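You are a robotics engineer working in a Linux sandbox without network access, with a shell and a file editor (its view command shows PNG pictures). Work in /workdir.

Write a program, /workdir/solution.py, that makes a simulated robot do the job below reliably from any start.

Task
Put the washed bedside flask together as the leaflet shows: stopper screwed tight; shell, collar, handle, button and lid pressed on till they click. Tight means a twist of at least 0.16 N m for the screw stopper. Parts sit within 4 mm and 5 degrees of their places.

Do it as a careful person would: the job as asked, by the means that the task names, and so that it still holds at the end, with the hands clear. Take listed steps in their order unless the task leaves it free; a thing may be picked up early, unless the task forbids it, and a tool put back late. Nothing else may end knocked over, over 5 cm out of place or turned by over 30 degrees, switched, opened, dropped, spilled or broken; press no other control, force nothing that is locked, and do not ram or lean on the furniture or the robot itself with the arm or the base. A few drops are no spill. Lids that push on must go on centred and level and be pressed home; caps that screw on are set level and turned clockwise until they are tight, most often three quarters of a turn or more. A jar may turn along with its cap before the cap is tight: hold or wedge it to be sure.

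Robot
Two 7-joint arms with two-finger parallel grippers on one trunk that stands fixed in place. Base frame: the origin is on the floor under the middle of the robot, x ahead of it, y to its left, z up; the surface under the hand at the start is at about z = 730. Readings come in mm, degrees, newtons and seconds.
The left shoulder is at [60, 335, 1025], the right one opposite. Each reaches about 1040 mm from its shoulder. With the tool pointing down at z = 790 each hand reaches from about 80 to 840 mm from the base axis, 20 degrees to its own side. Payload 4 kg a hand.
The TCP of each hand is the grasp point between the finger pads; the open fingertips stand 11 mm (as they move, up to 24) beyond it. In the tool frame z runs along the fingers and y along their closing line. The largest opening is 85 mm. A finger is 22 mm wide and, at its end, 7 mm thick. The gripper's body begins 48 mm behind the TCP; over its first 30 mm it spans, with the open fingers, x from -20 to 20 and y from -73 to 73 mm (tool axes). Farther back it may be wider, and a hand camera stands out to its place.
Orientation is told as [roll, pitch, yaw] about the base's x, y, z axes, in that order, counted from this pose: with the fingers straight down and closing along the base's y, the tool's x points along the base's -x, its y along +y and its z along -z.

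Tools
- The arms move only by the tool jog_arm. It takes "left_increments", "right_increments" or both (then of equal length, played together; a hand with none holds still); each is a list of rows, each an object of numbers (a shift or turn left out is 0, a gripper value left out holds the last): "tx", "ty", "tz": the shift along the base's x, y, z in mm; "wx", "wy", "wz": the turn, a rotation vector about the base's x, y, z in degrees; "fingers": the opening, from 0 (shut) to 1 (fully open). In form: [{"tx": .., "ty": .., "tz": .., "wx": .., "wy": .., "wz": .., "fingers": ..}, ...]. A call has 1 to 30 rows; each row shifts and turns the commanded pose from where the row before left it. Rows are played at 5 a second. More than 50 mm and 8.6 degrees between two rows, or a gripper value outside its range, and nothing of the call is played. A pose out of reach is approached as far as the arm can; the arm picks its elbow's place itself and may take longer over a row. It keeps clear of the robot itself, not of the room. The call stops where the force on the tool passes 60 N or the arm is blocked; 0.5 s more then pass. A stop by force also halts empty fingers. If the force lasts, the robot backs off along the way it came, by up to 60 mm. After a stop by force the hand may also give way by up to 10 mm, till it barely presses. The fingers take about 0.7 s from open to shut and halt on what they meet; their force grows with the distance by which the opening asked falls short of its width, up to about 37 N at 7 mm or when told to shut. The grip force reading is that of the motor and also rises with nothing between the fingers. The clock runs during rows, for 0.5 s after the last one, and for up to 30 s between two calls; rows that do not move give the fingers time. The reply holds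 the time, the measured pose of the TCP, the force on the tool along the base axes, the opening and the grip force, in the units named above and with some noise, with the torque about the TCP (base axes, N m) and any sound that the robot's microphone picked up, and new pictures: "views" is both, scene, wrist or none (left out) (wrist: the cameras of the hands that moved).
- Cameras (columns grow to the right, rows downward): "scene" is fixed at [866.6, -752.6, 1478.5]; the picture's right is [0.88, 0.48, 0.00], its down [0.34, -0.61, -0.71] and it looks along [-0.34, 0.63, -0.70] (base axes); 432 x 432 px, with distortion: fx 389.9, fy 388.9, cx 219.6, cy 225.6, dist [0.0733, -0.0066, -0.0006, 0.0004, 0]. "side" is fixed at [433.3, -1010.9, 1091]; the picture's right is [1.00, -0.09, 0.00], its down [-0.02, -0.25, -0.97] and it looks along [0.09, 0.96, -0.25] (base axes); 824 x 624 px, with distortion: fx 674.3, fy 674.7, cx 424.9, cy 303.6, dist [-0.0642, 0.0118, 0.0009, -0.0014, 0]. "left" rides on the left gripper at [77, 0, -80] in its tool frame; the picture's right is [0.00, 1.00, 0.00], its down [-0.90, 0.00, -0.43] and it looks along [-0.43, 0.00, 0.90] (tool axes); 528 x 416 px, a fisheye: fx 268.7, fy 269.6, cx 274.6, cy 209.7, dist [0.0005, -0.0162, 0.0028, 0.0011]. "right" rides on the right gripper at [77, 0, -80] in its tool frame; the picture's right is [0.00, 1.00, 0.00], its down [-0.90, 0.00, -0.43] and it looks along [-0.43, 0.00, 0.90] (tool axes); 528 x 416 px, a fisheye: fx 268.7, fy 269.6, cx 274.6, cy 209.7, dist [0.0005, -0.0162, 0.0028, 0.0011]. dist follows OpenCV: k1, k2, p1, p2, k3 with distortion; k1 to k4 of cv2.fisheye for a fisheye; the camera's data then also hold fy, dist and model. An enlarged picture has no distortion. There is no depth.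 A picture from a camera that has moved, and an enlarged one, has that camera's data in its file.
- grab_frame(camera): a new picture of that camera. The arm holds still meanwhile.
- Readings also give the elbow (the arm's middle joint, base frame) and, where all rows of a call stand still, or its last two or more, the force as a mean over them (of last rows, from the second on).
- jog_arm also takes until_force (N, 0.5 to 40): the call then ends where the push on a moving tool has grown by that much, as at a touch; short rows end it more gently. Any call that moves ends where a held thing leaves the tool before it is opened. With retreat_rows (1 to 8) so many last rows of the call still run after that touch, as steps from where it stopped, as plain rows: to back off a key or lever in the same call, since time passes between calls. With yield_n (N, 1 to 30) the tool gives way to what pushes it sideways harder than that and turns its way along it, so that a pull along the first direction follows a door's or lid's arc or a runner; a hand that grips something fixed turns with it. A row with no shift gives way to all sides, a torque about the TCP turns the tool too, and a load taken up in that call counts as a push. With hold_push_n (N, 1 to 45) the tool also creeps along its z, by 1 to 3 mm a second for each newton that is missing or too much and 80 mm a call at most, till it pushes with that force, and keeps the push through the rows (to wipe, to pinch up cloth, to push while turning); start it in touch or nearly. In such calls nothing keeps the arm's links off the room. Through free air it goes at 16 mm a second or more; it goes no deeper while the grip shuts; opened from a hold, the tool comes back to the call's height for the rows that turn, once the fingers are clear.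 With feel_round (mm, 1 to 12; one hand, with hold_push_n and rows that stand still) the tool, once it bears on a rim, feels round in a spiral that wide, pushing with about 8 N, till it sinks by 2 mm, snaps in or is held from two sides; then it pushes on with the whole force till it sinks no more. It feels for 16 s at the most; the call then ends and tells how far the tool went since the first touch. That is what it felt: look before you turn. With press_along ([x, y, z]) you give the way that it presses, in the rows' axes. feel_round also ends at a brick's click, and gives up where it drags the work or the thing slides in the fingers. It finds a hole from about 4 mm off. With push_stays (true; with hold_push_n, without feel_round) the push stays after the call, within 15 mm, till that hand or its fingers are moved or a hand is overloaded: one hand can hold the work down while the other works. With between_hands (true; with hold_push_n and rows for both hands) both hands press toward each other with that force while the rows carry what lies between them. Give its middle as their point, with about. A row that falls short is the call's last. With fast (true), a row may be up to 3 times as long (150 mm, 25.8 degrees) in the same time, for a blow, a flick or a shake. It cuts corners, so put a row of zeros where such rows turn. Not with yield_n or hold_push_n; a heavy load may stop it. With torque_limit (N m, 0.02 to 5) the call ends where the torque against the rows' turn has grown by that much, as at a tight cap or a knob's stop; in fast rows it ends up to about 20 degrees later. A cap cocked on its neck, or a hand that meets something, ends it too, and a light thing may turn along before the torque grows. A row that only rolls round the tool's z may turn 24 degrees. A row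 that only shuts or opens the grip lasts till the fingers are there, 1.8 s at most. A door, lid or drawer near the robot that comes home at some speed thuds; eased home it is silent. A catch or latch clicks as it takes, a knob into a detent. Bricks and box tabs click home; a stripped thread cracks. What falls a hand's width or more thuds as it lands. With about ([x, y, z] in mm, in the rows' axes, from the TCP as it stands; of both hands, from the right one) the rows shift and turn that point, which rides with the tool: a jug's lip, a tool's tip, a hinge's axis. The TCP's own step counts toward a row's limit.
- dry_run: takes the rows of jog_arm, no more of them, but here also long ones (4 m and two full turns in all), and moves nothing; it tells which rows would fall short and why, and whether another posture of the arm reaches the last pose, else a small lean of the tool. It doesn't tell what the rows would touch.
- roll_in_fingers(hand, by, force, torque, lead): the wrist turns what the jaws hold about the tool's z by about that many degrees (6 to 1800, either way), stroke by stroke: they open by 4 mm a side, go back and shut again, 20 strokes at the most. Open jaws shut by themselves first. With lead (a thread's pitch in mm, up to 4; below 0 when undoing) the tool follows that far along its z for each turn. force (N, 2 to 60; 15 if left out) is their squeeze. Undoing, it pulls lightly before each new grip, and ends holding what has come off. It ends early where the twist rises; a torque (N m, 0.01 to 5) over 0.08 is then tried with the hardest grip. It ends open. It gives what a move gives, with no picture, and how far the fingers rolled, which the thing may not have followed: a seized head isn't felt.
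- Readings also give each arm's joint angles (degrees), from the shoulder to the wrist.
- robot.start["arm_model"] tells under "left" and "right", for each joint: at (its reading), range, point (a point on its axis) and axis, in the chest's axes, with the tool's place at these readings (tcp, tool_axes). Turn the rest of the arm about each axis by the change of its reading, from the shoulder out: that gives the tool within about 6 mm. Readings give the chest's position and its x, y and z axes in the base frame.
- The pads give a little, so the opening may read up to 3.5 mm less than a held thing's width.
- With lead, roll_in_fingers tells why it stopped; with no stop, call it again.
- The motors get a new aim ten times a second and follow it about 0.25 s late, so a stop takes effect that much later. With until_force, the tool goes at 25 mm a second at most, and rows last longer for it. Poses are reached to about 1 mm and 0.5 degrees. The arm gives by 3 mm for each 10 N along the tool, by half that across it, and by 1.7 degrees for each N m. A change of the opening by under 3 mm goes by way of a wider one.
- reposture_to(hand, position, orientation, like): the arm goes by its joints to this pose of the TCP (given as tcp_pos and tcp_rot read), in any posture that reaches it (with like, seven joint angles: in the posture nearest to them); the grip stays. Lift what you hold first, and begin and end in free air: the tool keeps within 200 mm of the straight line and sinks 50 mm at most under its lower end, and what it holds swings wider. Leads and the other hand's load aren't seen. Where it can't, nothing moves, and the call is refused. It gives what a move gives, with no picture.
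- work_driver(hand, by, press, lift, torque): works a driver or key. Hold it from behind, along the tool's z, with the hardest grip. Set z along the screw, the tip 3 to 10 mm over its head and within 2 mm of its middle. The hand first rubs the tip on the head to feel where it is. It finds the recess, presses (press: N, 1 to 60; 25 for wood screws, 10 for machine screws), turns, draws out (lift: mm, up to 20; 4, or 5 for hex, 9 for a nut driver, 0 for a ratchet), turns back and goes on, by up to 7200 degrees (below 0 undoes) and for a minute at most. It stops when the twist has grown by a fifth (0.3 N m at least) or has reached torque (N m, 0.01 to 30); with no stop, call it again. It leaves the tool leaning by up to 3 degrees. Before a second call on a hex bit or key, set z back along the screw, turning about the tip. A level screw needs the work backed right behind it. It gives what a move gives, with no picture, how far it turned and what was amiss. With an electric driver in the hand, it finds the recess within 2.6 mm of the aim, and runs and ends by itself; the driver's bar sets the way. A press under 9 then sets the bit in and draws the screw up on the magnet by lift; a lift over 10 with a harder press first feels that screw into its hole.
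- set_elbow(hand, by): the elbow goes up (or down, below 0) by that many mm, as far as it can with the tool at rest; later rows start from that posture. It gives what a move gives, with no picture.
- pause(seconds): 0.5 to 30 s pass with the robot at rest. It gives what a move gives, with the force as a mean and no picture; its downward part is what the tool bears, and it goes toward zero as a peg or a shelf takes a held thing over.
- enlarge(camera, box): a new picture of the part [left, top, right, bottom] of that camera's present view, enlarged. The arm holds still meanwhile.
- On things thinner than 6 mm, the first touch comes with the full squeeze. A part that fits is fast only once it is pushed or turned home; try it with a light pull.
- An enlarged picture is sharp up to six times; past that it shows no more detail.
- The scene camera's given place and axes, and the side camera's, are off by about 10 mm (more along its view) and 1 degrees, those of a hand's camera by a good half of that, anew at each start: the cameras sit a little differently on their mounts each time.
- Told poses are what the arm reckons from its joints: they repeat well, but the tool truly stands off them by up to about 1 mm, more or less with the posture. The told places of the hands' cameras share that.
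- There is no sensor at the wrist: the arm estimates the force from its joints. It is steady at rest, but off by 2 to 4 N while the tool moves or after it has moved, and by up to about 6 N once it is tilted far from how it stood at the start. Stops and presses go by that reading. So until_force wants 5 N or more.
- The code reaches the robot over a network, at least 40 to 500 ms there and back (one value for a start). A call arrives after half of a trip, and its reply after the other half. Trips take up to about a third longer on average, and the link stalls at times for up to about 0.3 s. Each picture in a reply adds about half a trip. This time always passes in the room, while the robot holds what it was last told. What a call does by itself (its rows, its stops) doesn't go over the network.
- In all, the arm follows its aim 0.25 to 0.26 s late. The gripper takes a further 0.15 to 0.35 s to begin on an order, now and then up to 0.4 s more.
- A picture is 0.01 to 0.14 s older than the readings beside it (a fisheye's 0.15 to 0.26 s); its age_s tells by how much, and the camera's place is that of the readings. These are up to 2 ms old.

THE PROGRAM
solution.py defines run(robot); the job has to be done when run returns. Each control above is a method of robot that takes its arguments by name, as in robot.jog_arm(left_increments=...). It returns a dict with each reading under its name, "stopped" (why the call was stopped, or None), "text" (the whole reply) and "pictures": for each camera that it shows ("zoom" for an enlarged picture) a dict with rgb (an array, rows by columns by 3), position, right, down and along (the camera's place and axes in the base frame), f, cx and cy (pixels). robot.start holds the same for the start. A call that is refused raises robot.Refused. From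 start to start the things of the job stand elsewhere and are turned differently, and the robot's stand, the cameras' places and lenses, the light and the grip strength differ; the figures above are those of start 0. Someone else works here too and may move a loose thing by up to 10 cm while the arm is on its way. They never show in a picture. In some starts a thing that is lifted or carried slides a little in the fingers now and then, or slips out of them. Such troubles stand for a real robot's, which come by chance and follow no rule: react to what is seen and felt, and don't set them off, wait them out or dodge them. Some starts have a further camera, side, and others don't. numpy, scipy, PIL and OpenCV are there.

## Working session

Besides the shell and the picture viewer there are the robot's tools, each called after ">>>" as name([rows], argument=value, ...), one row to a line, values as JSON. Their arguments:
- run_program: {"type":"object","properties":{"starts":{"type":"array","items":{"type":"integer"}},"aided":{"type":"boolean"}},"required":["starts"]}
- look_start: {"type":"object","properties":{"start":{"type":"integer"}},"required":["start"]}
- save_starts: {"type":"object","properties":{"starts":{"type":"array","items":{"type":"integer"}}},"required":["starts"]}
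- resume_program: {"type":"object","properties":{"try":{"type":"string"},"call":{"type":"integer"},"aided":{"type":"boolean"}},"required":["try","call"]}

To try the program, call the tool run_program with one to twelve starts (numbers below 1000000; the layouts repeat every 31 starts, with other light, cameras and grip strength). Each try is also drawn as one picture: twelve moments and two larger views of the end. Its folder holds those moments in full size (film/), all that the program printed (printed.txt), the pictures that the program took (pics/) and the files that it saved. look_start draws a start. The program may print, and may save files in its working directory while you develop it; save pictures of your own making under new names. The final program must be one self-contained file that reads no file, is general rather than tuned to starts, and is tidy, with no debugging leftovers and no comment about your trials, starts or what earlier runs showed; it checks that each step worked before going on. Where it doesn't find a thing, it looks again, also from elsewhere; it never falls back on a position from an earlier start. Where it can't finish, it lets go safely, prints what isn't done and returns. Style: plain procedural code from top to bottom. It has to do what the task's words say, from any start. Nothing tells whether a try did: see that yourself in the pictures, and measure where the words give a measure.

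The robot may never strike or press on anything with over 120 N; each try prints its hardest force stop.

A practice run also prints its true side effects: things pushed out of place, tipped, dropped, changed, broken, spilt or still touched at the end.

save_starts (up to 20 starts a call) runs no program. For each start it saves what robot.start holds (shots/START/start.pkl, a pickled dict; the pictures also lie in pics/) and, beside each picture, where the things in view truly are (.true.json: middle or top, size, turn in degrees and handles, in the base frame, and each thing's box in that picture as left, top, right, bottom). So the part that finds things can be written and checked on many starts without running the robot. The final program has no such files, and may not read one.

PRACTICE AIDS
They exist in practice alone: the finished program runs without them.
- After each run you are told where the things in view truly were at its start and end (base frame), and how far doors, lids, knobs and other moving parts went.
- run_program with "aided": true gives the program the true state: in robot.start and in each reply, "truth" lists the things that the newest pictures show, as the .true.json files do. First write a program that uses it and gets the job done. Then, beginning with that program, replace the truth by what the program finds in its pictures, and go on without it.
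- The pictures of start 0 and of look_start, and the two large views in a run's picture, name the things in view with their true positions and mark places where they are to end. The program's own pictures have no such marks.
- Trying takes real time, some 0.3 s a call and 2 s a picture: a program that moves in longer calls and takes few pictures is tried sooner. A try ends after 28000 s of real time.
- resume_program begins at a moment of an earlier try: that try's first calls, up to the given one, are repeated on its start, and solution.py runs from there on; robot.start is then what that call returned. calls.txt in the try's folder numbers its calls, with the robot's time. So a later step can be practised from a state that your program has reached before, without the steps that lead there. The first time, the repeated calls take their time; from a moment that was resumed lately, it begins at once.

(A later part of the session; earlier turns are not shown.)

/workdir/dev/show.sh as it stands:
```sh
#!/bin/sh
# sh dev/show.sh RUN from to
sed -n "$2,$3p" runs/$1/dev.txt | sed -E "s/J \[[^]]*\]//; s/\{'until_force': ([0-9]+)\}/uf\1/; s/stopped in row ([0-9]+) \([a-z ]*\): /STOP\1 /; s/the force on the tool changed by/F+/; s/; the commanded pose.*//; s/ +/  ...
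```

```bash
cd /workdir && sh dev/show.sh 023_start4 222 400 170
```

```text
[178 376s] jog l 1 [412.0, 128.4, 895.8] [0.2, -0.1, 14.9] F [0.1, 2.6, -1.0] Tz -0.02 op 34.0 0.1 
[179 378s] set l 0 {'by': 9.206074403577759} [412.2, 128.2, 895.5] [0.2, -0.1, 14.9] F [0.4, 2.3, -0.6] Tz 0.01 op 34.0 0.0 
[180 378s] SIGHT handle ok 0.73 [420.8 132.6 730. ] moved [0.5 2. 0. ] err [-1.2 -0.4 0.2] dyaw -0.3 tilt 0 z [730.0, 847.0]
[181 381s] jog l 3 [412.8, 130.3, 878.3] [0.2, -0.1, 14.9] F [2.2, 1.0, 0.0] Tz 0.01 op 34.0 0.0 
[182 382s] jog l 4 uf10 [413.1, 130.2, 861.9] [0.2, -0.1, 14.9] F [1.3, 2.1, -0.6] Tz 0.03 op 34.0 0.0 
[183 384s] jog l 3 [413.2, 130.2, 862.3] [0.2, -0.1, 14.4] F [1.5, 1.9, -0.1] Tz -0.05 op 18.1 36.1 
[184 384s] SIGHT handle ok 0.73 [421.2 132.6 730. ] moved [0.4 0. 0. ] err [-0.8 -0.4 -0.7] dyaw -0.4 tilt 0 z [730.0, 847.0]
[185 391s] jog l 29 [379.8, 62.0, 980.4] [-0.1, -0.1, 149.6] F [0.9, 2.0, 0.5] Tz 0.28 op 18.1 35.8 
[186 391s] GRIP handle 0.17 d [-4.8 0. 0.1] -1.9 ADOPTED err [ -4.6 3.3 -14. ] dyaw -0.2 tilt 0 z [848.0, 965.0]
[187 391s] SIGHT collar ok 0.69 [493.2 -3.6 882. ] moved [ 1.6 -0.1 0. ] err [ 0.1 -0.9 -0.2] dyaw 0.3 tilt 0 z [882.0, 946.0]
[188 394s] jog l 5 [454.5, 19.8, 983.3] [0.1, -3.1, 150.2] F [-1.3, 4.6, -0.1] Tz -0.25 op 18.1 35.6 
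[189 395s] jog l 3 [454.5, 19.2, 973.5] [0.2, -2.5, 150.2] F [-0.2, 3.8, 0.5] Tz -0.14 op 18.1 36.0 
[190 397s] jog l 5 uf7 [454.4, 18.2, 957.0] [0.2, -2.3, 150.2] F [-0.1, 2.6, 1.7] Tz -0.12 op 18.1 35.4 
[191 399s] jog l 5 uf6 [454.3, 18.3, 957.0] [0.2, -2.3, 150.2] F [0.2, 2.7, 1.5] Tz -0.13 op 18.1 36.3 STOP5 F+ as much as was asked
[192 400s] jog l 1 [454.2, 18.3, 956.9] [0.2, -2.3, 150.2] F [-0.2, 2.8, 3.2] Tz -0.13 op 18.1 35.3 
[193 401s] jog l 1 [454.2, 18.2, 956.8] [0.2, -2.3, 150.2] F [-0.2, 3.1, 5.1] Tz -0.11 op 18.1 36.0 
[194 402s] jog l 1 [454.2, 18.2, 956.8] [0.2, -2.2, 150.2] F [-0.4, 3.2, 6.8] Tz -0.12 op 18.1 35.7 
[195 403s] jog l 1 [454.2, 18.2, 956.7] [0.2, -2.2, 150.2] F [-0.7, 3.7, 8.5] Tz -0.12 op 18.1 35.9 
[196 404s] jog l 1 [454.2, 18.1, 956.7] [0.2, -2.2, 150.2] F [-1.1, 4.1, 10.2] Tz -0.13 op 18.1 35.3 
[197 405s] jog l 1 [454.3, 18.1, 956.9] [0.2, -2.2, 150.2] F [0.6, 2.4, 1.6] Tz -0.16 op 18.1 35.5 
[198 406s] jog l 3 [454.8, 18.3, 983.5] [0.0, -2.7, 150.2] F [-0.4, 2.0, -1.0] Tz -0.23 op 18.1 35.8 
[199 408s] jog l 5 [379.9, 61.5, 981.1] [-0.2, -0.2, 149.8] F [1.4, 1.7, -0.4] Tz 0.12 op 18.1 36.1 
[200 411s] jog l 10 [389.1, 56.5, 993.5] [0.3, -2.6, 150.2] F [1.0, 1.7, -0.4] Tz -0.11 op 18.1 35.8 
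[201 411s] GRIP handle 0.43 d [ 3.8 0. -14.5] -2.1 ADOPTED err [ -7. 3.6 -15.9] dyaw 0.4 tilt 2 z [861.0, 980.0]
[202 411s] SIGHT collar ok 0.68 [495.8 -5.4 882. ] moved [ 2.7 -1.8 0. ] err [-0.2 -0.7 -0.2] dyaw -0.1 tilt 0 z [882.0, 946.0]
[203 414s] jog l 5 [458.5, 15.6, 993.3] [0.3, -3.0, 150.8] F [-0.8, 2.6, -1.0] Tz -0.01 op 18.1 35.7 
[204 415s] jog l 3 [458.3, 15.7, 976.1] [0.3, -2.7, 150.7] F [1.8, 2.6, -0.5] Tz 0.1 op 18.1 35.6 
[205 417s] jog l 5 uf7 [458.4, 15.6, 959.1] [0.3, -2.7, 150.7] F [0.8, 2.2, 1.0] Tz 0.06 op 18.1 35.9 
[206 418s] jog l 5 uf6 [458.2, 15.7, 956.9] [0.0, -3.1, 150.7] F [0.0, 2.6, 4.8] Tz -0.03 op 18.1 35.8 
[207 419s] jog l 1 [458.5, 15.8, 956.9] [0.1, -3.1, 150.7] F [-1.6, 2.6, 6.7] Tz -0.02 op 18.1 35.8 
[208 420s] jog l 1 [458.3, 15.6, 956.9] [0.1, -3.0, 150.7] F [-1.1, 3.4, 8.1] Tz -0.01 op 18.1 35.7 
[209 421s] jog l 1 [458.3, 15.5, 956.8] [0.0, -2.9, 150.7] F [-1.2, 3.5, 9.8] Tz 0.01 op 18.1 35.2 
[210 422s] jog l 1 [458.4, 15.5, 956.9] [0.0, -3.1, 150.7] F [-0.2, 2.6, 4.7] Tz -0.02 op 18.1 35.6 
[211 424s] jog l 4 [458.3, 15.8, 992.6] [0.1, -3.1, 150.7] F [1.2, 0.5, 0.2] Tz -0.19 op 18.1 36.2 
[212 426s] jog l 5 [388.9, 56.9, 992.4] [0.3, -2.6, 150.2] F [1.1, 1.2, -0.6] Tz -0.05 op 18.1 35.6 
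[213 428s] jog l 10 [393.3, 52.9, 995.8] [0.1, -2.9, 150.7] F [1.2, 2.6, -0.9] Tz -0.11 op 18.1 36.1 
[214 428s] GRIP handle 0.41 d [ -2.3 0. -16. ] -5.8 ADOPTED err [ -8.2 3.9 -17.2] dyaw -0.1 tilt 3 z [863.0, 982.0]
[215 428s] SIGHT collar ok 0.67 [499.1 -7.7 882. ] moved [ 3.3 -2.3 0. ] err [ 0. -1. -0.2] dyaw 0.2 tilt 0 z [882.0, 946.0]
[216 432s] jog l 5 [462.6, 13.0, 994.6] [0.1, -3.2, 150.8] F [-1.0, 3.6, -2.2] Tz 0.12 op 18.1 36.3 
[217 433s] jog l 3 [462.5, 12.7, 978.2] [0.4, -2.7, 151.2] F [1.0, 2.8, 0.2] Tz 0.11 op 18.1 35.6 
[218 435s] jog l 5 uf7 [462.8, 12.8, 961.0] [0.4, -2.8, 151.2] F [3.3, 1.8, 1.3] Tz 0.08 op 18.1 36.0 
[219 436s] jog l 5 uf6 [462.4, 12.7, 957.1] [0.1, -3.1, 150.7] F [1.4, 1.7, 2.4] Tz 0.07 op 18.1 35.8 
[220 437s] jog l 1 [462.3, 12.9, 956.8] [0.1, -3.1, 150.7] F [1.0, 1.4, 3.7] Tz 0.05 op 18.1 36.1 
[221 438s] jog l 1 [462.2, 12.9, 956.7] [0.1, -3.1, 150.7] F [0.6, 2.1, 5.5] Tz 0.07 op 18.1 35.8 
[222 439s] jog l 1 [462.2, 12.9, 956.7] [0.1, -3.0, 150.7] F [0.6, 2.5, 7.1] Tz 0.07 op 18.1 35.7 
[223 440s] jog l 1 [462.2, 12.9, 956.6] [0.1, -2.9, 150.8] F [-0.2, 2.8, 9.1] Tz 0.09 op 18.1 36.0 
[224 441s] jog l 1 [462.4, 12.9, 956.6] [0.2, -2.8, 150.7] F [-1.1, 2.7, 10.4] Tz 0.07 op 18.1 36.3 
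[225 442s] jog l 1 [462.3, 12.9, 956.7] [0.1, -2.9, 150.8] F [1.0, 1.8, 1.9] Tz 0.02 op 18.1 36.2 
[226 444s] jog l 4 [462.2, 12.4, 996.0] [0.1, -2.9, 150.7] F [1.1, 2.4, -0.5] Tz -0.14 op 18.1 36.0 
[227 445s] jog l 4 [393.0, 53.2, 995.6] [0.1, -2.9, 150.8] F [2.1, 2.3, -0.3] Tz 0.07 op 18.1 35.6 
[227 445s] TROUBLE handle: it does not go home
[228 445s] GRIP handle 0.45 d [ 5.5 0. -19.3] -2.6 err [ -8.5 4.2 -18.4] dyaw -0.0 tilt 3 z [863.0, 982.0]
[229 453s] jog l 29 [400.3, 126.5, 904.6] [0.1, -3.2, 14.4] F [1.2, 2.0, -0.2] Tz 0.09 op 18.1 35.9 
[230 453s] GRIP handle 0.66 d [ 2.7 -0. -12.2] -2.6 ADOPTED err [ 2.2 0.6 -5.3] dyaw 0.6 tilt 3 z [771.0, 891.0]
[231 454s] jog l 4 [410.8, 129.0, 873.7] [0.2, -0.2, 14.3] F [0.5, 1.3, -0.9] Tz -0.09 op 18.1 35.8 
[232 456s] jog l 5 uf7 [410.0, 129.2, 866.8] [0.2, -0.2, 14.8] F [0.7, 2.5, -0.6] Tz 0.05 op 18.1 35.9 
[233 458s] jog l 3 [409.9, 129.2, 866.7] [0.2, -0.2, 14.8] F [0.9, 2.8, -0.2] Tz 0.03 op 30.0 0.0 
[234 460s] jog l 5 [409.9, 129.6, 900.4] [0.2, -0.2, 14.8] F [1.5, 2.8, -0.4] Tz 0.04 op 30.0 0.1 
[234 460s] ===== handle
[234 460s] PLAN handle 1.3 left tilt 0.0 goal [444. 22.6 805.5] 151.0
[235 462s] jog l 8 [412.9, 130.7, 896.0] [-0.1, 0.2, 14.8] F [2.1, 1.7, -0.7] Tz -0.12 op 34.0 0.0 
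[236 462s] SIGHT handle ok 0.72 [416. 130.8 730. ] moved [-4.8 -1.8 0. ] err [-1. -0.2 0.2] dyaw 0.0 tilt 0 z [730.0, 847.0]
[237 464s] jog l 3 [408.7, 128.6, 879.2] [-0.1, 0.2, 14.8] F [3.1, 1.5, -1.4] Tz -0.02 op 34.0 0.1 
[238 466s] jog l 4 uf10 [408.5, 128.9, 862.0] [0.0, 0.2, 14.8] F [1.7, 2.8, -0.1] Tz -0.02 op 34.0 0.0 
[239 468s] jog l 3 [408.5, 128.8, 862.3] [0.0, -0.1, 14.8] F [1.2, 3.9, 0.4] Tz -0.09 op 18.1 35.8 
[240 468s] SIGHT handle ok 0.72 [416.6 131.1 730. ] moved [0.6 0.3 0. ] err [-0.4 0.1 -0.8] dyaw -0.1 tilt 0 z [730.0, 847.0]
[241 475s] jog l 30 [385.5, 55.0, 980.6] [0.0, -0.3, 151.0] F [-0.1, 3.1, -0.7] Tz 0.1 op 18.1 35.6 
[242 475s] GRIP handle 0.79 d [ 0.7 -0. -1.8] 0.2 err [-0.2 0.1 -0.4] dyaw 0.1 tilt 0 z [848.0, 965.0]
[243 475s] SIGHT collar ok 0.73 [503.7 -10.1 882. ] moved [ 4.6 -2.4 0. ] err [ 0.6 -0.5 -0.2] dyaw 0.2 tilt 0 z [882.0, 946.0]
[244 478s] jog l 5 [455.8, 15.5, 980.0] [0.0, -0.3, 151.9] F [-0.5, 2.3, -1.2] Tz -0.01 op 18.1 35.7 
[245 479s] jog l 3 [455.7, 15.4, 960.9] [0.0, -0.2, 152.4] F [0.7, 4.3, -0.6] Tz -0.02 op 18.1 36.2 
[246 481s] jog l 5 uf7 [455.6, 15.5, 943.9] [0.0, -0.2, 152.4] F [1.3, 2.2, -0.6] Tz 0.05 op 18.1 35.6 
[247 482s] jog l 5 uf6 [455.7, 15.5, 939.9] [0.0, -0.2, 152.4] F [1.4, 2.8, 0.3] Tz 0.1 op 18.1 36.2 
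[248 483s] jog l 1 [455.7, 15.5, 939.8] [0.0, -0.2, 152.4] F [0.9, 3.2, 1.4] Tz 0.11 op 18.1 35.9 
[249 484s] jog l 1 [455.4, 15.7, 938.7] [-0.1, -0.2, 152.4] F [0.7, 3.2, 3.1] Tz 0.1 op 18.1 35.4 heard: snap
[250 485s] jog l 1 [455.4, 15.8, 938.7] [-0.1, -0.2, 152.4] F [1.7, 2.5, -1.8] Tz 0.07 op 18.1 35.8 
[251 487s] jog l 3 [455.6, 15.3, 939.9] [0.0, 0.0, 152.1] F [1.3, 2.6, -0.4] Tz 0.06 op 30.0 0.0 
[252 489s] jog l 5 [455.8, 15.0, 974.4] [0.0, 0.0, 152.1] F [0.8, 2.9, -0.7] Tz -0.07 op 30.0 0.0 
[253 489s] SIGHT handle ok 0.71 [445.6 20.4 805.5] moved [-2.5 1.1 0. ] err [-2.4 0.4 -1.2] dyaw 0.2 tilt 0 z [806.0, 923.0]
[253 489s] ===== strainer
[253 489s] PLAN strainer 0.6 right tilt 10.0 goal [503.7 -10.1 888.3] 30.0
[254 493s] jog l 15 [450.3, 450.1, 1059.6] [0.3, 0.1, -152.7] F [1.1, 3.5, 0.0] Tz -0.08 op 30.0 0.0 
[255 497s] jog r 15 [724.1, -246.3, 847.4] [-0.2, 9.8, -135.0] F [-0.5, 0.7, -0.2] Tz 0.01 op 53.2 0.0 
[256 497s] SIGHT strainer ok 0.64 [ 723.9 -245.1 730. ] moved [-1.1 0.3 0. ] err [-1.1 -2.1 -0.2] dyaw -0.0 tilt 0 z [730.0, 798.0]
[257 499s] jog r 3 [722.3, -245.9, 830.5] [-0.2, 9.8, -135.0] F [0.4, 0.8, -0.4] Tz 0.05 op 53.2 0.1 
[258 500s] jog r 4 uf10 [722.5, -246.0, 814.1] [-0.2, 9.8, -135.0] F [-1.4, 0.6, 0.1] Tz 0.1 op 53.2 0.1 
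[259 502s] jog r 3 [722.8, -246.1, 815.3] [-0.1, 10.3, -135.0] F [-0.4, 0.1, 2.5] Tz 0.06 op 37.3 35.8 
[260 502s] SIGHT strainer ok 0.58 [ 724.1 -244.9 730. ] moved [0.3 0.1 0. ] err [-0.9 -1.9 -0.2] dyaw -0.0 tilt 0 z [730.0, 798.0]
[261 507s] jog r 16 [493.8, -46.6, 1056.1] [0.0, 10.2, -105.0] F [-0.5, -0.5, -0.8] Tz -0.08 op 37.3 36.1 
[262 507s] GRIP strainer 0.86 d [ 1.3 0. -1.9] -0.1 ADOPTED err [-0.4 -1. 1.7] dyaw -0.0 tilt 0 z [971.0, 1039.0]
[263 507s] SIGHT collar ok 0.82 [503. -11.5 882. ] moved [-0.7 -1.4 0. ] err [-0.1 -1.8 -0.2] dyaw -0.3 tilt 0 z [882.0, 946.0]
[264 509s] jog r 2 [502.6, -13.9, 1055.4] [0.0, 10.1, -105.0] F [-0.8, 0.6, -0.5] Tz -0.09 op 37.3 35.3 
[265 510s] jog r 4 [502.3, -14.2, 1034.9] [0.0, 10.2, -105.0] F [-0.2, 0.5, -1.8] Tz 0.04 op 37.3 36.5 
[266 515s] jog r 17 uf7 [502.5, -14.3, 977.1] [-0.3, 10.6, -105.1] F [0.1, -0.3, -0.8] Tz 0.12 op 37.3 35.5 
[267 517s] jog r 11 uf6 [502.5, -14.4, 973.0] [-0.1, 10.8, -105.1] F [0.2, -0.4, -0.4] Tz 0.1 op 37.3 35.9 STOP10 F+ as much as was asked
[268 519s] jog r 7 uf6 [502.7, -14.2, 973.0] [-0.1, 10.8, -105.0] F [-0.8, -1.7, -0.8] Tz 0.12 op 37.3 35.3 STOP6 F+ as much as was asked
[269 521s] jog r 3 [502.7, -14.2, 973.0] [-0.1, 10.8, -105.0] F [-1.1, -1.1, -1.1] Tz 0.08 op 50.0 0.1 
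[270 523s] jog r 5 [501.9, -14.4, 1006.1] [-0.1, 10.8, -105.1] F [0.7, 2.3, -3.2] Tz -0.15 op 50.0 0.0 
[271 523s] SIGHT strainer ok 0.84 [503. -12.2 888.3] moved [ 0. -0.7 0. ] err [-1. -2.2 0.1] dyaw -0.0 tilt 0 z [888.0, 956.0]
[271 523s] ===== stopper
[271 523s] PLAN stopper 2.7 right tilt 50.0 goal [503. -11.5 944.5] 0.0
[272 530s] jog r 26 [375.9, 27.5, 811.3] [0.0, 49.8, 150.2] F [0.8, 0.9, 0.2] Tz 0.04 op 62.1 0.1 
[273 532s] set r 0 {'by': 13.907391890714734} [376.0, 27.7, 811.5] [0.0, 49.8, 150.2] F [1.3, 1.0, -0.3] Tz -0.05 op 62.1 0.1 
[274 532s] SIGHT stopper ok 0.75 [388.2 22.3 730. ] moved [1. 0.6 0. ] err [-0.8 -0.7 0. ] dyaw 0.0 tilt 0 z [730.0, 764.0]
[275 534s] jog r 3 [377.1, 28.7, 794.7] [0.0, 49.8, 150.2] F [-0.2, 0.3, 2.5] Tz 0.14 op 62.1 0.1 
[276 536s] jog r 6 uf10 [377.2, 29.1, 770.1] [0.0, 49.8, 150.2] F [1.2, 1.3, 2.7] Tz -0.05 op 62.1 0.2 
[277 538s] jog r 3 [377.1, 28.8, 769.7] [0.0, 49.8, 150.2] F [0.7, 1.3, 3.0] Tz 0.01 op 45.6 35.6 
[278 538s] SIGHT stopper ok 0.76 [388.1 21.9 730. ] moved [-0.1 -0.5 0. ] err [-0.9 -1.1 0. ] dyaw 0.0 tilt 0 z [730.0, 764.0]
[279 541s] jog r 11 [426.9, 32.3, 1022.0] [0.0, 49.9, 150.2] F [2.5, 1.3, 0.9] Tz -0.2 op 45.1 34.6 
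[280 541s] GRIP stopper 0.86 d [-1.2 0. 0.9] 0.7 err [-0. -0.6 2.3] dyaw 0.0 tilt 1 z [979.0, 1014.0]
[281 541s] SIGHT collar ok 0.68 [503.5 -11.3 882. ] moved [0.5 0.2 0. ] err [ 1.3 -0.6 -0.2] dyaw -21.6 tilt 0 z [882.0, 946.0]
[282 544s] jog r 4 [492.4, -4.6, 1021.7] [-0.1, 49.8, 150.2] F [-1.1, 1.1, -0.2] Tz 0.04 op 45.1 34.8 
[283 545s] jog r 4 [492.7, -4.7, 1001.6] [0.0, 49.9, 150.2] F [0.0, -0.3, 1.1] Tz 0.23 op 45.1 34.4 
[284 547s] jog r 4 uf7 [493.0, -4.2, 989.9] [0.0, 49.9, 150.2] F [0.7, -0.3, 0.7] Tz 0.19 op 45.1 34.7 
[285 549s] jog r 11 uf6 [492.4, -3.8, 986.8] [-0.5, 49.9, 149.9] F [0.7, 0.5, 1.2] Tz 0.04 op 45.1 34.7 heard: pop STOP8 F+ as much as was asked
[286 551s] jog r 3 [492.5, -4.2, 986.9] [0.1, 50.0, 150.4] F [0.9, -0.3, -0.8] Tz 0.03 op 57.2 0.0 
[287 553s] jog r 5 [492.0, -4.4, 1029.4] [0.1, 50.0, 150.3] F [0.8, 1.0, -0.9] Tz -0.13 op 57.2 0.1 
[288 553s] SIGHT stopper ok 0.61 [502.3 -13.2 944.5] moved [-1.3 -1.9 0. ] err [-0.7 -1.2 -0.5] dyaw 0.0 tilt 0 z [945.0, 979.0]
[288 553s] ===== refasten
[288 553s] TROUBLE POP
[289 561s] jog r 30 [533.4, -73.6, 997.5] [-0.3, 79.9, -64.9] F [-0.3, 0.9, -2.1] Tz -0.09 op 85.3 0.1 
[290 563s] jog r 8 [532.8, -73.4, 859.0] [-0.3, 80.3, -64.9] F [0.6, -0.3, -2.2] Tz -0.12 op 85.3 0.1 
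[291 566s] set r 0 {'by': 71.25948698561774} [532.9, -73.4, 859.1] [-0.5, 80.2, -65.2] F [-0.5, -0.5, -2.4] Tz -0.26 op 85.3 0.1 
[292 566s] SIGHT shell ok 0.78 [502.6 -13.2 742. ] moved [-1. -1.9 0. ] err [-0.4 -1.2 -1. ] dyaw -0.0 tilt 0 z [743.0, 893.0]
[293 570s] jog r 14 uf10 [502.8, -13.2, 847.1] [-0.6, 80.3, -65.3] F [-0.2, -0.3, -1.7] Tz -0.15 op 85.3 0.0 
[294 572s] jog r 3 [502.7, -13.1, 847.1] [-0.3, 79.8, -65.0] F [0.0, 0.6, -1.2] Tz -0.09 op 70.7 36.1 
[295 574s] jog r 4 uf5 [502.8, -12.8, 846.1] [-0.4, 79.9, -65.0] F [-0.4, 0.2, 3.0] Tz -0.07 op 70.7 36.0 heard: snap
[296 575s] jog r 5 [502.7, -13.0, 845.6] [-0.3, 79.8, -65.0] F [0.5, 1.0, -1.7] Tz -0.02 op 85.3 0.1 
[297 577s] jog r 5 [531.6, -75.6, 858.5] [-0.4, 79.8, -65.1] F [-0.6, 2.1, -2.1] Tz -0.02 op 85.3 0.0 
[298 583s] jog r 21 [450.2, -449.9, 1060.2] [0.1, 0.2, -109.8] F [-0.5, 0.2, -0.9] Tz 0.06 op 85.3 0.1 
[299 586s] jog l 14 [502.4, -13.3, 1019.5] [0.1, 0.0, 145.3] F [1.3, 2.5, 0.6] Tz -0.02 op 73.7 0.0 
[300 586s] SIGHT collar ok 0.39 [496.9 -12.4 882. ] moved [-5.6 0.8 0. ] err [-6.2 -0.8 -0.2] dyaw 1.6 tilt 0 z [882.0, 946.0]
[301 591s] jog l 14 uf10 [497.2, -12.3, 950.0] [0.2, -0.2, 168.4] F [0.5, 1.6, 1.0] Tz 0.11 op 73.7 0.0 
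[302 593s] jog l 3 [496.8, -11.9, 950.4] [0.2, -0.1, 168.4] F [1.7, 2.4, 0.3] Tz 0.01 op 57.5 35.4 
[303 595s] jog l 4 uf5 [497.5, -11.6, 950.3] [0.3, -0.1, 168.4] F [1.4, 1.9, -0.3] Tz -0.04 op 57.5 35.6 STOP4 F+ as much as was asked
[304 596s] jog l 5 [496.3, -12.4, 950.3] [-0.1, 0.3, 168.4] F [0.9, 1.9, 0.5] Tz 0.01 op 74.0 0.2 
[305 598s] jog l 5 [496.9, -12.8, 1021.7] [0.0, 0.4, 168.4] F [1.2, 2.8, 0.2] Tz -0.11 op 74.0 0.0 
[306 602s] jog l 14 [450.0, 450.1, 1059.4] [0.2, -0.1, -136.5] F [1.2, 2.8, -0.4] Tz -0.12 op 74.0 0.1 
[307 606s] jog r 18 [409.4, 30.9, 1000.2] [0.2, 30.3, 154.0] F [0.2, -0.7, -0.1] Tz 0.16 op 34.0 0.1 
[308 609s] set r 0 {'by': 44.08839354865131} [410.5, 31.1, 1000.9] [0.2, 30.3, 154.0] F [1.8, -1.3, 0.8] Tz 0.12 op 34.0 0.0 
[309 609s] SIGHT handle ok 0.76 [446.6 16.3 805.5] moved [5.9 0.7 0. ] err [-0.4 -1.7 -1.2] dyaw 0.4 tilt 0 z [806.0, 923.0]
[310 613s] jog r 15 uf10 [447.6, 15.5, 939.4] [0.3, 30.3, 152.5] F [-0.4, 0.7, 1.0] Tz 0.04 op 34.0 0.1 
[311 615s] jog r 3 [447.7, 15.9, 939.8] [0.0, 30.0, 152.5] F [-0.5, 1.6, 0.5] Tz -0.01 op 18.1 35.7 
[312 616s] jog r 3 uf5 [447.6, 16.2, 939.7] [0.1, 30.1, 152.5] F [-1.4, 0.7, 5.0] Tz 0.06 op 18.1 35.7 
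[313 618s] jog r 5 [447.6, 15.8, 938.2] [0.1, 30.1, 152.5] F [0.6, -0.1, 0.6] Tz -0.03 op 33.5 0.2 
[314 620s] jog r 5 [415.5, 32.1, 1001.2] [0.0, 30.1, 152.5] F [1.6, -1.5, -2.5] Tz 0.1 op 33.5 0.0 
[314 620s] ===== tighten
[315 623s] jog r 14 [449.8, -450.6, 1059.8] [0.1, -0.2, 90.2] F [-1.7, 2.0, -0.7] Tz 0.07 op 33.5 0.1 
[316 625s] set r 0 {'by': 11.843182961224556} [449.9, -450.5, 1060.1] [0.0, -0.2, 90.2] F [0.0, 1.0, -0.9] Tz 0.02 op 33.5 0.0 
[317 629s] jog l 14 [502.7, -13.1, 1024.8] [-0.1, -0.1, -158.2] F [0.5, 3.2, 0.4] Tz -0.14 op 62.1 0.1 
[318 629s] SIGHT collar ok 0.75 [501.8 -12.8 882. ] moved [-0.5 -0.1 0. ] err [-0.2 -1.2 -0.2] dyaw -0.1 tilt 0 z [882.0, 946.0]
[319 634s] jog r 20 [382.9, 50.6, 936.6] [-0.3, 70.0, 151.7] F [0.5, 0.7, 0.7] Tz 0.07 op 49.7 0.0 
[320 637s] jog r 11 uf10 [427.6, 27.0, 917.6] [-0.1, 70.0, 151.8] F [0.0, 2.0, 2.3] Tz -0.19 op 49.7 0.1 
[321 639s] jog r 3 [427.4, 27.1, 917.8] [-0.2, 70.0, 151.8] F [0.3, 2.1, 1.6] Tz -0.26 op 29.7 0.0 
[322 642s] jog l 9 uf10 [502.1, -13.1, 983.3] [-0.1, -0.1, -158.2] F [0.6, 2.7, 0.6] Tz 0.05 op 62.1 0.1 
[323 688s] rol l 0 {'by': 720, 'force': 30, 'torque': 0.3, 'lead': 4.0} [497.7, -14.5, 978.9] [-0.5, 0.2, 71.1] F [1.4, 3.2, 2.0] Tz -0.09 op 68.3 0.0 fingers rolled: 536
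[324 690s] jog l 3 [497.7, -14.5, 978.9] [-0.6, 0.2, 71.1] F [1.5, 2.8, 2.1] Tz -0.1 op 66.4 0.2 
[325 692s] jog l 3 [496.9, -14.7, 1020.8] [-0.8, 0.0, 70.8] F [0.6, 2.9, 1.7] Tz -0.18 op 66.4 0.1 
[326 696s] jog l 19 [501.1, -13.1, 1018.8] [-0.1, -0.1, -158.4] F [2.2, 1.9, 0.7] Tz -0.03 op 66.4 0.0 
[327 696s] SIGHT collar ok 0.47 [494.2 -21.9 882. ] moved [-7.7 -9. 0. ] err [-1.5 -1.6 -0.2] dyaw -2.4 tilt 0 z [882.0, 946.0]
[328 700s] jog l 9 uf10 [494.0, -22.4, 976.5] [-0.2, -0.1, -159.5] F [1.2, 2.4, 0.6] Tz 0.08 op 66.4 0.2 
[329 713s] rol l 0 {'by': 720, 'force': 30, 'torque': 0.3, 'lead': 4.0} [491.0, -24.4, 976.7] [0.3, -0.4, -167.8] F [1.9, 2.0, -0.2] Tz 0.08 op 67.5 0.1 fingers rolled: 2
[330 714s] jog l 3 [491.0, -24.4, 976.8] [0.3, -0.4, -167.8] F [2.0, 2.2, 0.2] Tz 0.09 op 66.7 0.0 
[331 716s] jog l 3 [490.5, -25.3, 1018.5] [0.3, -0.4, -167.8] F [2.0, 3.7, 0.0] Tz -0.16 op 66.7 0.1 
[332 717s] jog l 4 [494.1, -22.7, 1018.8] [-0.1, 0.0, -159.4] F [0.0, 1.9, 1.2] Tz -0.19 op 66.7 0.1 
[333 717s] SIGHT collar ok 0.58 [488. -30.8 882. ] moved [-6.1 -8.9 0. ] err [-1.5 -1.3 -0.2] dyaw -0.1 tilt 0 z [882.0, 946.0]
[334 720s] jog r 3 [427.4, 26.7, 917.8] [-0.2, 70.0, 151.8] F [1.2, 0.9, 0.1] Tz -0.11 op 59.7 0.1 
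[335 722s] jog r 4 [381.3, 50.9, 937.0] [-0.4, 69.9, 151.6] F [2.8, 0.5, -1.0] Tz -0.17 op 59.7 0.2 
[336 727s] jog r 20 [450.7, -449.7, 1059.6] [0.0, 0.0, 85.2] F [-0.3, 0.9, 0.2] Tz 0.14 op 59.7 0.0 
[336 727s] ===== button
[336 727s] PLAN button 0.2 right tilt 0.0 goal [488. -30.8 962.3] 15.0
[337 731s] jog l 14 [450.3, 450.3, 1060.4] [0.0, -0.3, -103.9] F [0.1, 2.6, -0.4] Tz -0.02 op 66.7 0.1 
[338 735s] jog r 19 [619.2, -45.7, 801.3] [0.1, 0.0, 134.9] F [0.7, 0.7, 0.5] Tz 0.01 op 37.5 0.1 
[339 735s] SIGHT button ok 0.81 [619.4 -44.8 730. ] moved [-0.2 1.1 0. ] err [-0.6 -0.8 0. ] dyaw 0.0 tilt 0 z [730.0, 752.0]
[340 737s] jog r 3 [619.4, -45.1, 784.5] [0.1, 0.0, 134.9] F [-0.8, 0.4, -1.3] Tz 0.08 op 37.5 0.0 
[341 739s] jog r 4 uf10 [619.7, -45.1, 766.8] [0.1, 0.0, 134.9] F [0.3, 0.9, 0.6] Tz 0.1 op 37.5 0.0 
[342 741s] jog r 3 [619.8, -45.1, 767.3] [0.1, 0.0, 134.9] F [-0.1, 0.5, 0.7] Tz 0.05 op 21.9 35.8 
[343 741s] SIGHT button ok 0.81 [619. -45.2 730. ] moved [-0.4 -0.4 0. ] err [-1. -0.2 0. ] dyaw 0.0 tilt 0 z [730.0, 752.0]
[344 745s] jog r 17 [467.0, -17.9, 1036.2] [0.0, 0.1, 150.1] F [0.7, 0.0, 0.6] Tz 0.11 op 21.9 36.2 
```

```bash
cd /workdir && for s in 4 5 6 7; do n=$(grep -n "GRIP lid" runs/023_start$s/dev.txt | head -1 | cut -d: -f1); echo "## $s"; sh dev/show.sh 023_start$s $n $((n+15)) 150 | sed -E 's/Tz [-0-9.]+ op [0-9. ]+//'; done
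```

```text
## 4
[361 772s] GRIP lid 0.89 d [ 1.5 0. -1.8] -0.0 ADOPTED err [-0.3 -1. 1.2] dyaw -0.0 tilt 0 z [1010.0, 1058.0]
[362 772s] SIGHT button ok 0.79 [488.8 -30.9 962.3] moved [-0.1 0.3 0. ] err [-0.2 -0.9 0.3] dyaw 0.0 tilt 0 z [962.0, 984.0]
[363 774s] jog r 2 [489.2, -30.6, 1053.2] [0.2, -10.2, 150.1] F [0.2, 1.7, 0.9] 
[364 776s] jog r 4 [488.8, -30.4, 1033.0] [-0.2, -9.9, 150.2] F [1.8, -0.3, 0.5] 
[365 779s] jog r 12 uf7 [488.7, -30.7, 993.4] [-0.2, -9.9, 150.2] F [0.5, -0.3, 0.7] 
[366 781s] jog r 11 uf6 [489.2, -30.5, 990.8] [-0.1, -9.9, 150.2] F [-0.1, 0.2, 1.3] STOP8 F+ as much as was asked
[367 783s] jog r 8 uf6 [489.5, -30.4, 990.8] [-0.1, -9.9, 150.1] F [0.1, -0.2, 1.5] STOP6 F+ as much as was asked
[368 784s] jog r 1 [489.0, -30.7, 990.8] [-0.2, -9.9, 150.2] F [-0.2, 1.4, 2.6] 
[369 785s] jog r 1 [489.1, -30.7, 990.7] [-0.2, -9.9, 150.2] F [-0.6, 1.3, 4.4] 
[370 786s] jog r 1 [489.2, -30.6, 990.7] [-0.2, -9.9, 150.2] F [-1.0, 1.1, 5.9] 
[371 787s] jog r 1 [489.3, -30.5, 990.6] [-0.2, -9.9, 150.2] F [-1.3, 1.0, 7.2] 
[372 788s] jog r 1 [489.5, -30.4, 990.5] [-0.3, -9.9, 150.2] F [-1.9, 1.2, 8.6] 
[373 789s] jog r 1 [489.3, -30.5, 990.5] [-0.4, -9.8, 150.2] F [-1.5, 1.5, 10.3] 
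[374 790s] jog r 1 [489.6, -30.6, 989.6] [-0.1, -9.9, 150.2] F [-2.5, 0.7, 9.7] heard: snap
[375 790s] jog r 1 [489.5, -30.7, 989.6] [-0.1, -9.9, 150.1] F [-0.1, 0.5, 1.8] 
[376 793s] jog r 3 [489.5, -30.8, 988.8] [-0.1, -9.9, 150.1] F [0.6, 0.0, 0.2] 
## 5
[255 630s] GRIP lid 0.72 d [ 0.6 0. -0.9] -0.3 err [ 0.5 -0. -0.1] dyaw -0.0 tilt 0 z [1010.0, 1058.0]
[256 630s] SIGHT button ok 0.71 [554.3 57.7 962.3] moved [0.1 1.1 0. ] err [ 0.3 -0.3 0.3] dyaw 0.0 tilt 0 z [962.0, 984.0]
[257 633s] jog r 2 [553.3, 55.9, 1055.0] [0.1, 19.9, -120.2] F [-1.7, -1.1, -1.9] 
[258 635s] jog r 4 [553.6, 56.0, 1034.4] [0.0, 20.0, -120.3] F [-1.9, -0.4, -1.2] 
[259 638s] jog r 11 uf7 [552.5, 56.0, 995.7] [0.0, 20.0, -120.3] F [-0.8, -0.3, -0.9] 
[260 642s] jog r 11 uf6 [553.2, 56.3, 991.8] [0.0, 20.0, -120.3] F [-1.2, -0.4, 0.5] STOP11 F+ as much as was asked
[261 644s] jog r 7 uf6 [553.2, 56.1, 991.7] [-0.1, 20.2, -120.3] F [-1.3, 0.0, 0.3] STOP7 F+ as much as was asked
[262 645s] jog r 1 [553.2, 56.1, 991.7] [0.0, 20.2, -120.3] F [-1.1, 0.2, 1.4] 
[263 646s] jog r 1 [553.2, 56.1, 991.6] [0.0, 20.3, -120.2] F [-1.2, 0.3, 3.1] 
[264 648s] jog r 1 [553.3, 56.1, 991.6] [0.0, 20.3, -120.2] F [-1.1, 0.1, 4.3] 
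[265 649s] jog r 1 [552.9, 56.0, 991.6] [0.1, 20.4, -120.2] F [-0.6, 0.4, 4.9] 
[266 650s] jog r 1 [553.4, 56.2, 991.5] [0.0, 20.4, -120.2] F [-1.3, 0.0, 6.6] 
[267 651s] jog r 1 [553.1, 56.2, 991.5] [0.1, 20.5, -120.2] F [-0.7, 0.0, 7.7] 
[268 652s] jog r 1 [553.5, 56.4, 991.4] [0.1, 20.5, -120.2] F [-1.6, -0.6, 8.9] 
[269 653s] jog r 1 [553.4, 56.0, 991.3] [0.1, 20.7, -120.2] F [-1.3, 0.3, 9.6] 
[270 654s] jog r 1 [553.2, 56.2, 990.3] [0.0, 20.6, -120.3] F [-1.3, -0.2, 10.1] heard: snap
## 6
[289 620s] GRIP lid 0.77 d [ 0.8 0. -1.1] 0.1 err [-0.2 -0.4 -0.4] dyaw -0.0 tilt 0 z [1010.0, 1058.0]
[290 620s] SIGHT button ok 0.79 [471.6 -87.6 962.3] moved [0.1 0.3 0. ] err [-0.4 0.4 0.3] dyaw 0.0 tilt 0 z [962.0, 984.0]
[291 622s] jog r 2 [472.1, -87.2, 1052.2] [0.1, 0.0, -90.0] F [-1.6, -0.5, 1.4] 
[292 624s] jog r 4 [471.9, -87.2, 1032.1] [0.1, 0.1, -90.0] F [-0.7, 0.3, 0.5] 
[293 626s] jog r 11 uf7 [471.8, -86.6, 993.8] [0.1, 0.1, -90.0] F [-1.6, 0.9, 0.4] 
[294 629s] jog r 12 uf6 [471.6, -87.1, 989.3] [0.0, 0.1, -90.0] F [-2.8, 0.5, 1.9] STOP10 F+ as much as was asked
[295 631s] jog r 7 uf6 [471.8, -87.0, 989.2] [0.0, 0.1, -90.0] F [-1.4, 0.9, 2.5] STOP6 F+ as much as was asked
[296 632s] jog r 1 [471.8, -87.0, 989.2] [0.1, 0.1, -90.0] F [-1.5, 0.8, 3.8] 
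[297 633s] jog r 1 [471.8, -87.0, 989.2] [0.1, 0.1, -90.0] F [-2.1, 0.5, 5.8] 
[298 634s] jog r 1 [471.9, -86.9, 989.1] [0.1, 0.1, -90.0] F [-2.1, 0.2, 7.8] 
[299 634s] jog r 1 [472.0, -86.8, 989.1] [0.2, 0.1, -90.0] F [-2.1, -0.5, 9.1] 
[300 635s] jog r 1 [471.7, -86.7, 989.0] [0.3, 0.1, -90.0] F [-2.1, 0.2, 10.7] 
[301 636s] jog r 1 [472.4, -86.4, 988.7] [0.3, 0.1, -90.0] F [-2.6, 0.1, 13.0] heard: pop
[302 637s] jog r 1 [472.2, -86.3, 988.7] [0.4, 0.2, -90.0] F [-2.2, -0.6, 11.8] 
[303 638s] jog r 1 [472.2, -86.6, 987.9] [0.1, 0.1, -90.0] F [-3.0, -1.8, 11.8] heard: snap
[304 639s] jog r 1 [471.7, -86.8, 987.9] [0.2, 0.1, -90.0] F [-0.3, 1.0, 2.8] 
## 7
[248 525s] GRIP lid 0.77 d [-0.1 0. -0.6] -0.0 err [ 1.3 -0.5 -0. ] dyaw -0.0 tilt 0 z [1010.0, 1058.0]
[249 525s] SIGHT button ok 0.75 [ 313.4 -143.4 962.3] moved [ 0.2 -0.9 0. ] err [ 0.4 -0.4 0.3] dyaw 0.0 tilt 0 z [962.0, 984.0]
[250 527s] jog r 2 [313.0, -144.1, 1052.5] [-0.2, 0.0, -74.9] F [0.2, 0.7, 0.6] 
[251 528s] jog r 4 [313.2, -143.8, 1032.0] [0.1, 0.3, -74.9] F [0.1, 1.0, -0.1] 
[252 531s] jog r 11 uf7 [313.3, -143.6, 993.7] [0.0, 0.3, -74.9] F [0.4, 0.7, 1.7] 
[253 534s] jog r 11 uf6 [313.3, -143.8, 989.4] [0.1, 0.3, -74.9] F [-0.6, 2.3, 2.3] STOP9 F+ as much as was asked
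[254 535s] jog r 7 uf6 [313.5, -143.5, 989.4] [0.1, 0.3, -74.9] F [0.0, 0.9, 1.7] STOP5 F+ as much as was asked
[255 536s] jog r 1 [313.5, -143.5, 989.3] [0.1, 0.3, -74.9] F [-0.3, 0.6, 3.3] 
[256 537s] jog r 1 [313.6, -143.4, 989.3] [0.1, 0.3, -74.9] F [-0.4, 0.4, 5.5] 
[257 538s] jog r 1 [313.7, -143.3, 989.2] [0.1, 0.3, -74.9] F [-1.2, 0.0, 7.6] 
[258 539s] jog r 1 [314.1, -143.0, 989.0] [0.1, 0.3, -74.9] F [-1.4, -0.7, 9.4] 
[259 540s] jog r 1 [314.0, -143.2, 988.9] [0.2, 0.4, -74.9] F [-1.6, -0.2, 11.8] 
[260 540s] jog r 1 [314.0, -142.9, 988.0] [0.0, 0.2, -74.9] F [-2.7, -0.9, 13.0] heard: snap, pop
[261 541s] jog r 1 [313.5, -143.7, 988.1] [0.0, 0.3, -74.9] F [-0.1, -0.7, -0.9] 
[262 543s] jog r 3 [313.6, -143.7, 989.1] [0.0, 0.2, -74.9] F [-0.2, 0.4, 0.3] 
[263 545s] jog r 6 [313.8, -143.9, 1040.1] [0.0, 0.2, -74.9] F [-0.4, -0.4, 0.6] 
```

```bash
cd /workdir && sh dev/show.sh 023_start5 236 272 330 | grep -vE "jog . 3 "; echo; sh dev/show.sh 023_start6 256 282 330 | grep -E "rol|SIGHT|uf"
```

```text
[195 439s] jog r 2 [526.1, 36.7, 1019.9] [0.0, 0.0, -104.9] F [-0.4, -0.6, -0.4] Tz 0.05 op 45.6 40.8 
[197 443s] jog r 4 uf7 [525.6, 35.4, 988.6] [0.0, 0.0, -104.9] F [-1.3, 0.5, 0.4] Tz 0.19 op 45.6 41.1 
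[198 446s] jog r 11 uf6 [525.5, 36.0, 982.9] [0.0, 0.0, -104.9] F [-1.0, 0.0, 1.3] Tz 0.22 op 45.6 40.3 STOP11 F+ as much as was asked
[199 448s] jog r 5 uf6 [525.7, 36.1, 982.9] [0.0, 0.0, -104.9] F [-0.8, -0.5, 0.9] Tz 0.18 op 45.6 41.6 STOP5 F+ as much as was asked
[201 452s] jog r 5 [525.8, 34.9, 1025.2] [0.0, -0.1, -104.9] F [-0.8, -0.3, -0.4] Tz 0.05 op 57.2 0.1 
[202 452s] SIGHT stopper ok 0.86 [525.6 36.7 944.5] moved [-0.3 0.1 0. ] err [-0.4 -0.3 0.5] dyaw 0.0 tilt 0 z [944.0, 978.0]
[202 452s] ===== tighten
[203 457s] jog r 14 [450.0, -450.1, 1060.2] [0.4, 0.2, -159.7] F [-0.4, 0.0, -0.5] Tz 0.28 op 57.2 0.0 
[204 460s] jog l 13 [525.5, 36.1, 1025.6] [0.2, -0.3, -152.9] F [-2.0, -0.2, -1.0] Tz 0.05 op 62.4 0.0 
[205 460s] SIGHT collar ok 0.81 [525.7 36.2 882. ] moved [-0.2 -0.4 0. ] err [-0.6 -0.9 -0.2] dyaw -0.3 tilt 0 z [882.0, 946.0]
[206 467s] jog r 22 [593.1, -81.7, 936.5] [-0.5, 70.2, -60.8] F [-3.6, 2.5, -2.2] Tz -0.4 op 50.4 0.1 
[207 469s] set r 0 {'by': 14.69918711255582} [593.0, -81.7, 936.6] [-0.4, 70.2, -60.8] F [-3.7, 3.4, -2.5] Tz -0.4 op 50.4 0.0 
[208 472s] jog r 11 uf10 [567.0, -36.2, 918.0] [-0.4, 70.2, -60.7] F [-3.3, 2.0, -0.7] Tz -0.35 op 50.4 0.1 
[210 477s] jog l 9 uf10 [525.5, 35.8, 983.2] [0.1, -0.3, -152.9] F [0.0, 1.0, -1.0] Tz -0.06 op 62.4 0.1 
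[211 497s] rol l 0 {'by': 720, 'force': 30, 'torque': 0.3, 'lead': 4.0} [525.9, 37.1, 984.4] [-0.3, 0.0, 147.3] F [0.1, 0.0, -1.0] Tz 0.06 op 46.0 41.7 heard: pop fingers rolled: 240.0 strokes: 3 stopped: it has come off its thread and is still held
[214 504s] jog l 10 [525.8, 36.4, 1022.8] [-0.1, 0.1, -152.7] F [-0.5, 0.9, -1.8] Tz 0.0 op 66.8 0.0 
[215 504s] SIGHT collar ok 0.65 [531.8 49.4 882. ] moved [ 6.1 13.2 0. ] err [-0.8 -0.8 -1.2] dyaw 0.0 tilt 0 z [883.0, 947.0]
[216 508s] jog l 9 uf10 [532.1, 49.6, 980.6] [-0.2, 0.0, -151.3] F [-0.8, 0.3, -0.6] Tz 0.03 op 66.8 0.0 
[217 540s] rol l 0 {'by': 720, 'force': 30, 'torque': 0.3, 'lead': 4.0} [534.5, 51.5, 977.9] [0.0, 0.0, 113.4] F [-0.3, 0.5, -0.9] Tz -0.09 op 67.2 0.0 fingers rolled: 314.0 strokes: 4 stopped: the twist at the wrist rose to the torque asked for
[220 548s] jog l 14 [531.9, 49.3, 1019.6] [0.0, 0.0, -151.4] F [-0.5, 0.6, -0.6] Tz -0.09 op 66.4 0.1 
[221 548s] SIGHT collar ok 0.73 [537.4 51. 882. ] moved [5.6 1.6 0. ] err [-0.7 -1.4 -1.2] dyaw 0.2 tilt 0 z [883.0, 947.0]
[222 552s] jog l 9 uf10 [536.9, 50.8, 976.8] [-0.1, -0.1, -150.9] F [0.0, 0.7, 0.3] Tz 0.04 op 66.4 0.0 
[223 565s] rol l 0 {'by': 720, 'force': 30, 'torque': 0.3, 'lead': 4.0} [539.2, 51.6, 978.3] [0.1, 0.8, -162.6] F [-0.7, -0.4, 0.4] Tz -0.01 op 67.2 0.1 fingers rolled: 2.0 strokes: 2 stopped: the twist at the wrist rose to the torque asked for
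[226 570s] jog l 4 [537.2, 51.1, 1019.4] [-0.1, 0.0, -151.0] F [-0.5, 0.8, -1.1] Tz -0.06 op 66.4 0.0 
[227 570s] SIGHT collar ok 0.64 [553.7 55.7 882. ] moved [16.2 4.7 0. ] err [-0.2 -0.8 -1.2] dyaw -0.3 tilt 0 z [883.0, 947.0]
[229 575s] jog r 4 [592.7, -82.1, 936.6] [-0.4, 70.1, -60.8] F [-3.5, 4.2, -1.0] Tz -0.08 op 60.5 0.1 
[230 580s] jog r 16 [449.8, -450.1, 1059.9] [0.0, -0.1, -102.3] F [-0.8, 0.9, -1.0] Tz -0.04 op 60.5 0.0 

[214 405s] SIGHT collar ok 0.65 [ 499.2 -103.5 882. ] moved [ 0.1 -0.6 0. ] err [ 0.1 -1.1 -0.2] dyaw 0.3 tilt 0 z [882.0, 946.0]
[217 415s] jog l 12 uf10 [520.4, -21.6, 917.8] [0.8, 69.9, 75.9] F [2.8, 3.5, -0.5] Tz -0.08 op 50.3 0.1 
[219 419s] jog r 9 uf10 [499.5, -103.6, 983.4] [-0.2, -0.3, -92.4] F [-1.6, 1.2, 0.2] Tz 0.08 op 62.6 0.2 
[220 467s] rol r 0 {'by': 720, 'force': 30, 'torque': 0.3, 'lead': 4.0} [495.2, -99.3, 979.1] [-0.4, -0.3, 137.2] F [-1.4, -0.1, 1.0] Tz -0.07 op 68.3 0.0 fingers rolled: 531.0 strokes: 5 stopped: the twist at the wrist rose to the torque asked for
[224 474s] SIGHT collar ok 0.66 [493.5 -99.4 882. ] moved [-5.7 4. 0. ] err [-0.1 -0.2 -0.2] dyaw -0.4 tilt 0 z [882.0, 946.0]
[225 477s] jog r 9 uf10 [492.4, -99.7, 976.3] [-0.4, 0.0, -91.3] F [-1.4, -0.3, -0.7] Tz 0.14 op 66.3 0.0 
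[226 489s] rol r 0 {'by': 720, 'force': 30, 'torque': 0.3, 'lead': 4.0} [492.5, -99.2, 982.1] [-0.9, 0.1, -94.4] F [-2.1, 0.6, -0.2] Tz -0.34 op 45.9 26.4 heard: pop fingers rolled: 1.0 strokes: 2 stopped: it has come off its thread and is still held
[230 493s] SIGHT collar ok 0.42 [478.9 -98.1 882. ] moved [-14.6 1.4 0. ] err [-0.4 -1. -1.2] dyaw 0.2 tilt 0 z [883.0, 947.0]
[231 496s] jog r 9 uf10 [478.1, -98.0, 977.7] [-0.2, 0.1, -90.7] F [-2.6, 0.1, -0.4] Tz -0.03 op 65.6 0.0 
[232 510s] rol r 0 {'by': 720, 'force': 30, 'torque': 0.3, 'lead': 4.0} [477.1, -96.4, 977.9] [-1.1, 0.3, -100.5] F [-2.0, 0.7, -0.5] Tz -0.11 op 67.7 0.0 fingers rolled: 2.0 strokes: 2 stopped: the twist at the wrist rose to the torque asked for
[236 514s] SIGHT collar ok 0.54 [473. -88.5 882. ] moved [-5.9 9.6 0. ] err [ 0.2 -0.8 -1.2] dyaw -0.4 tilt 0 z [883.0, 948.0]
```

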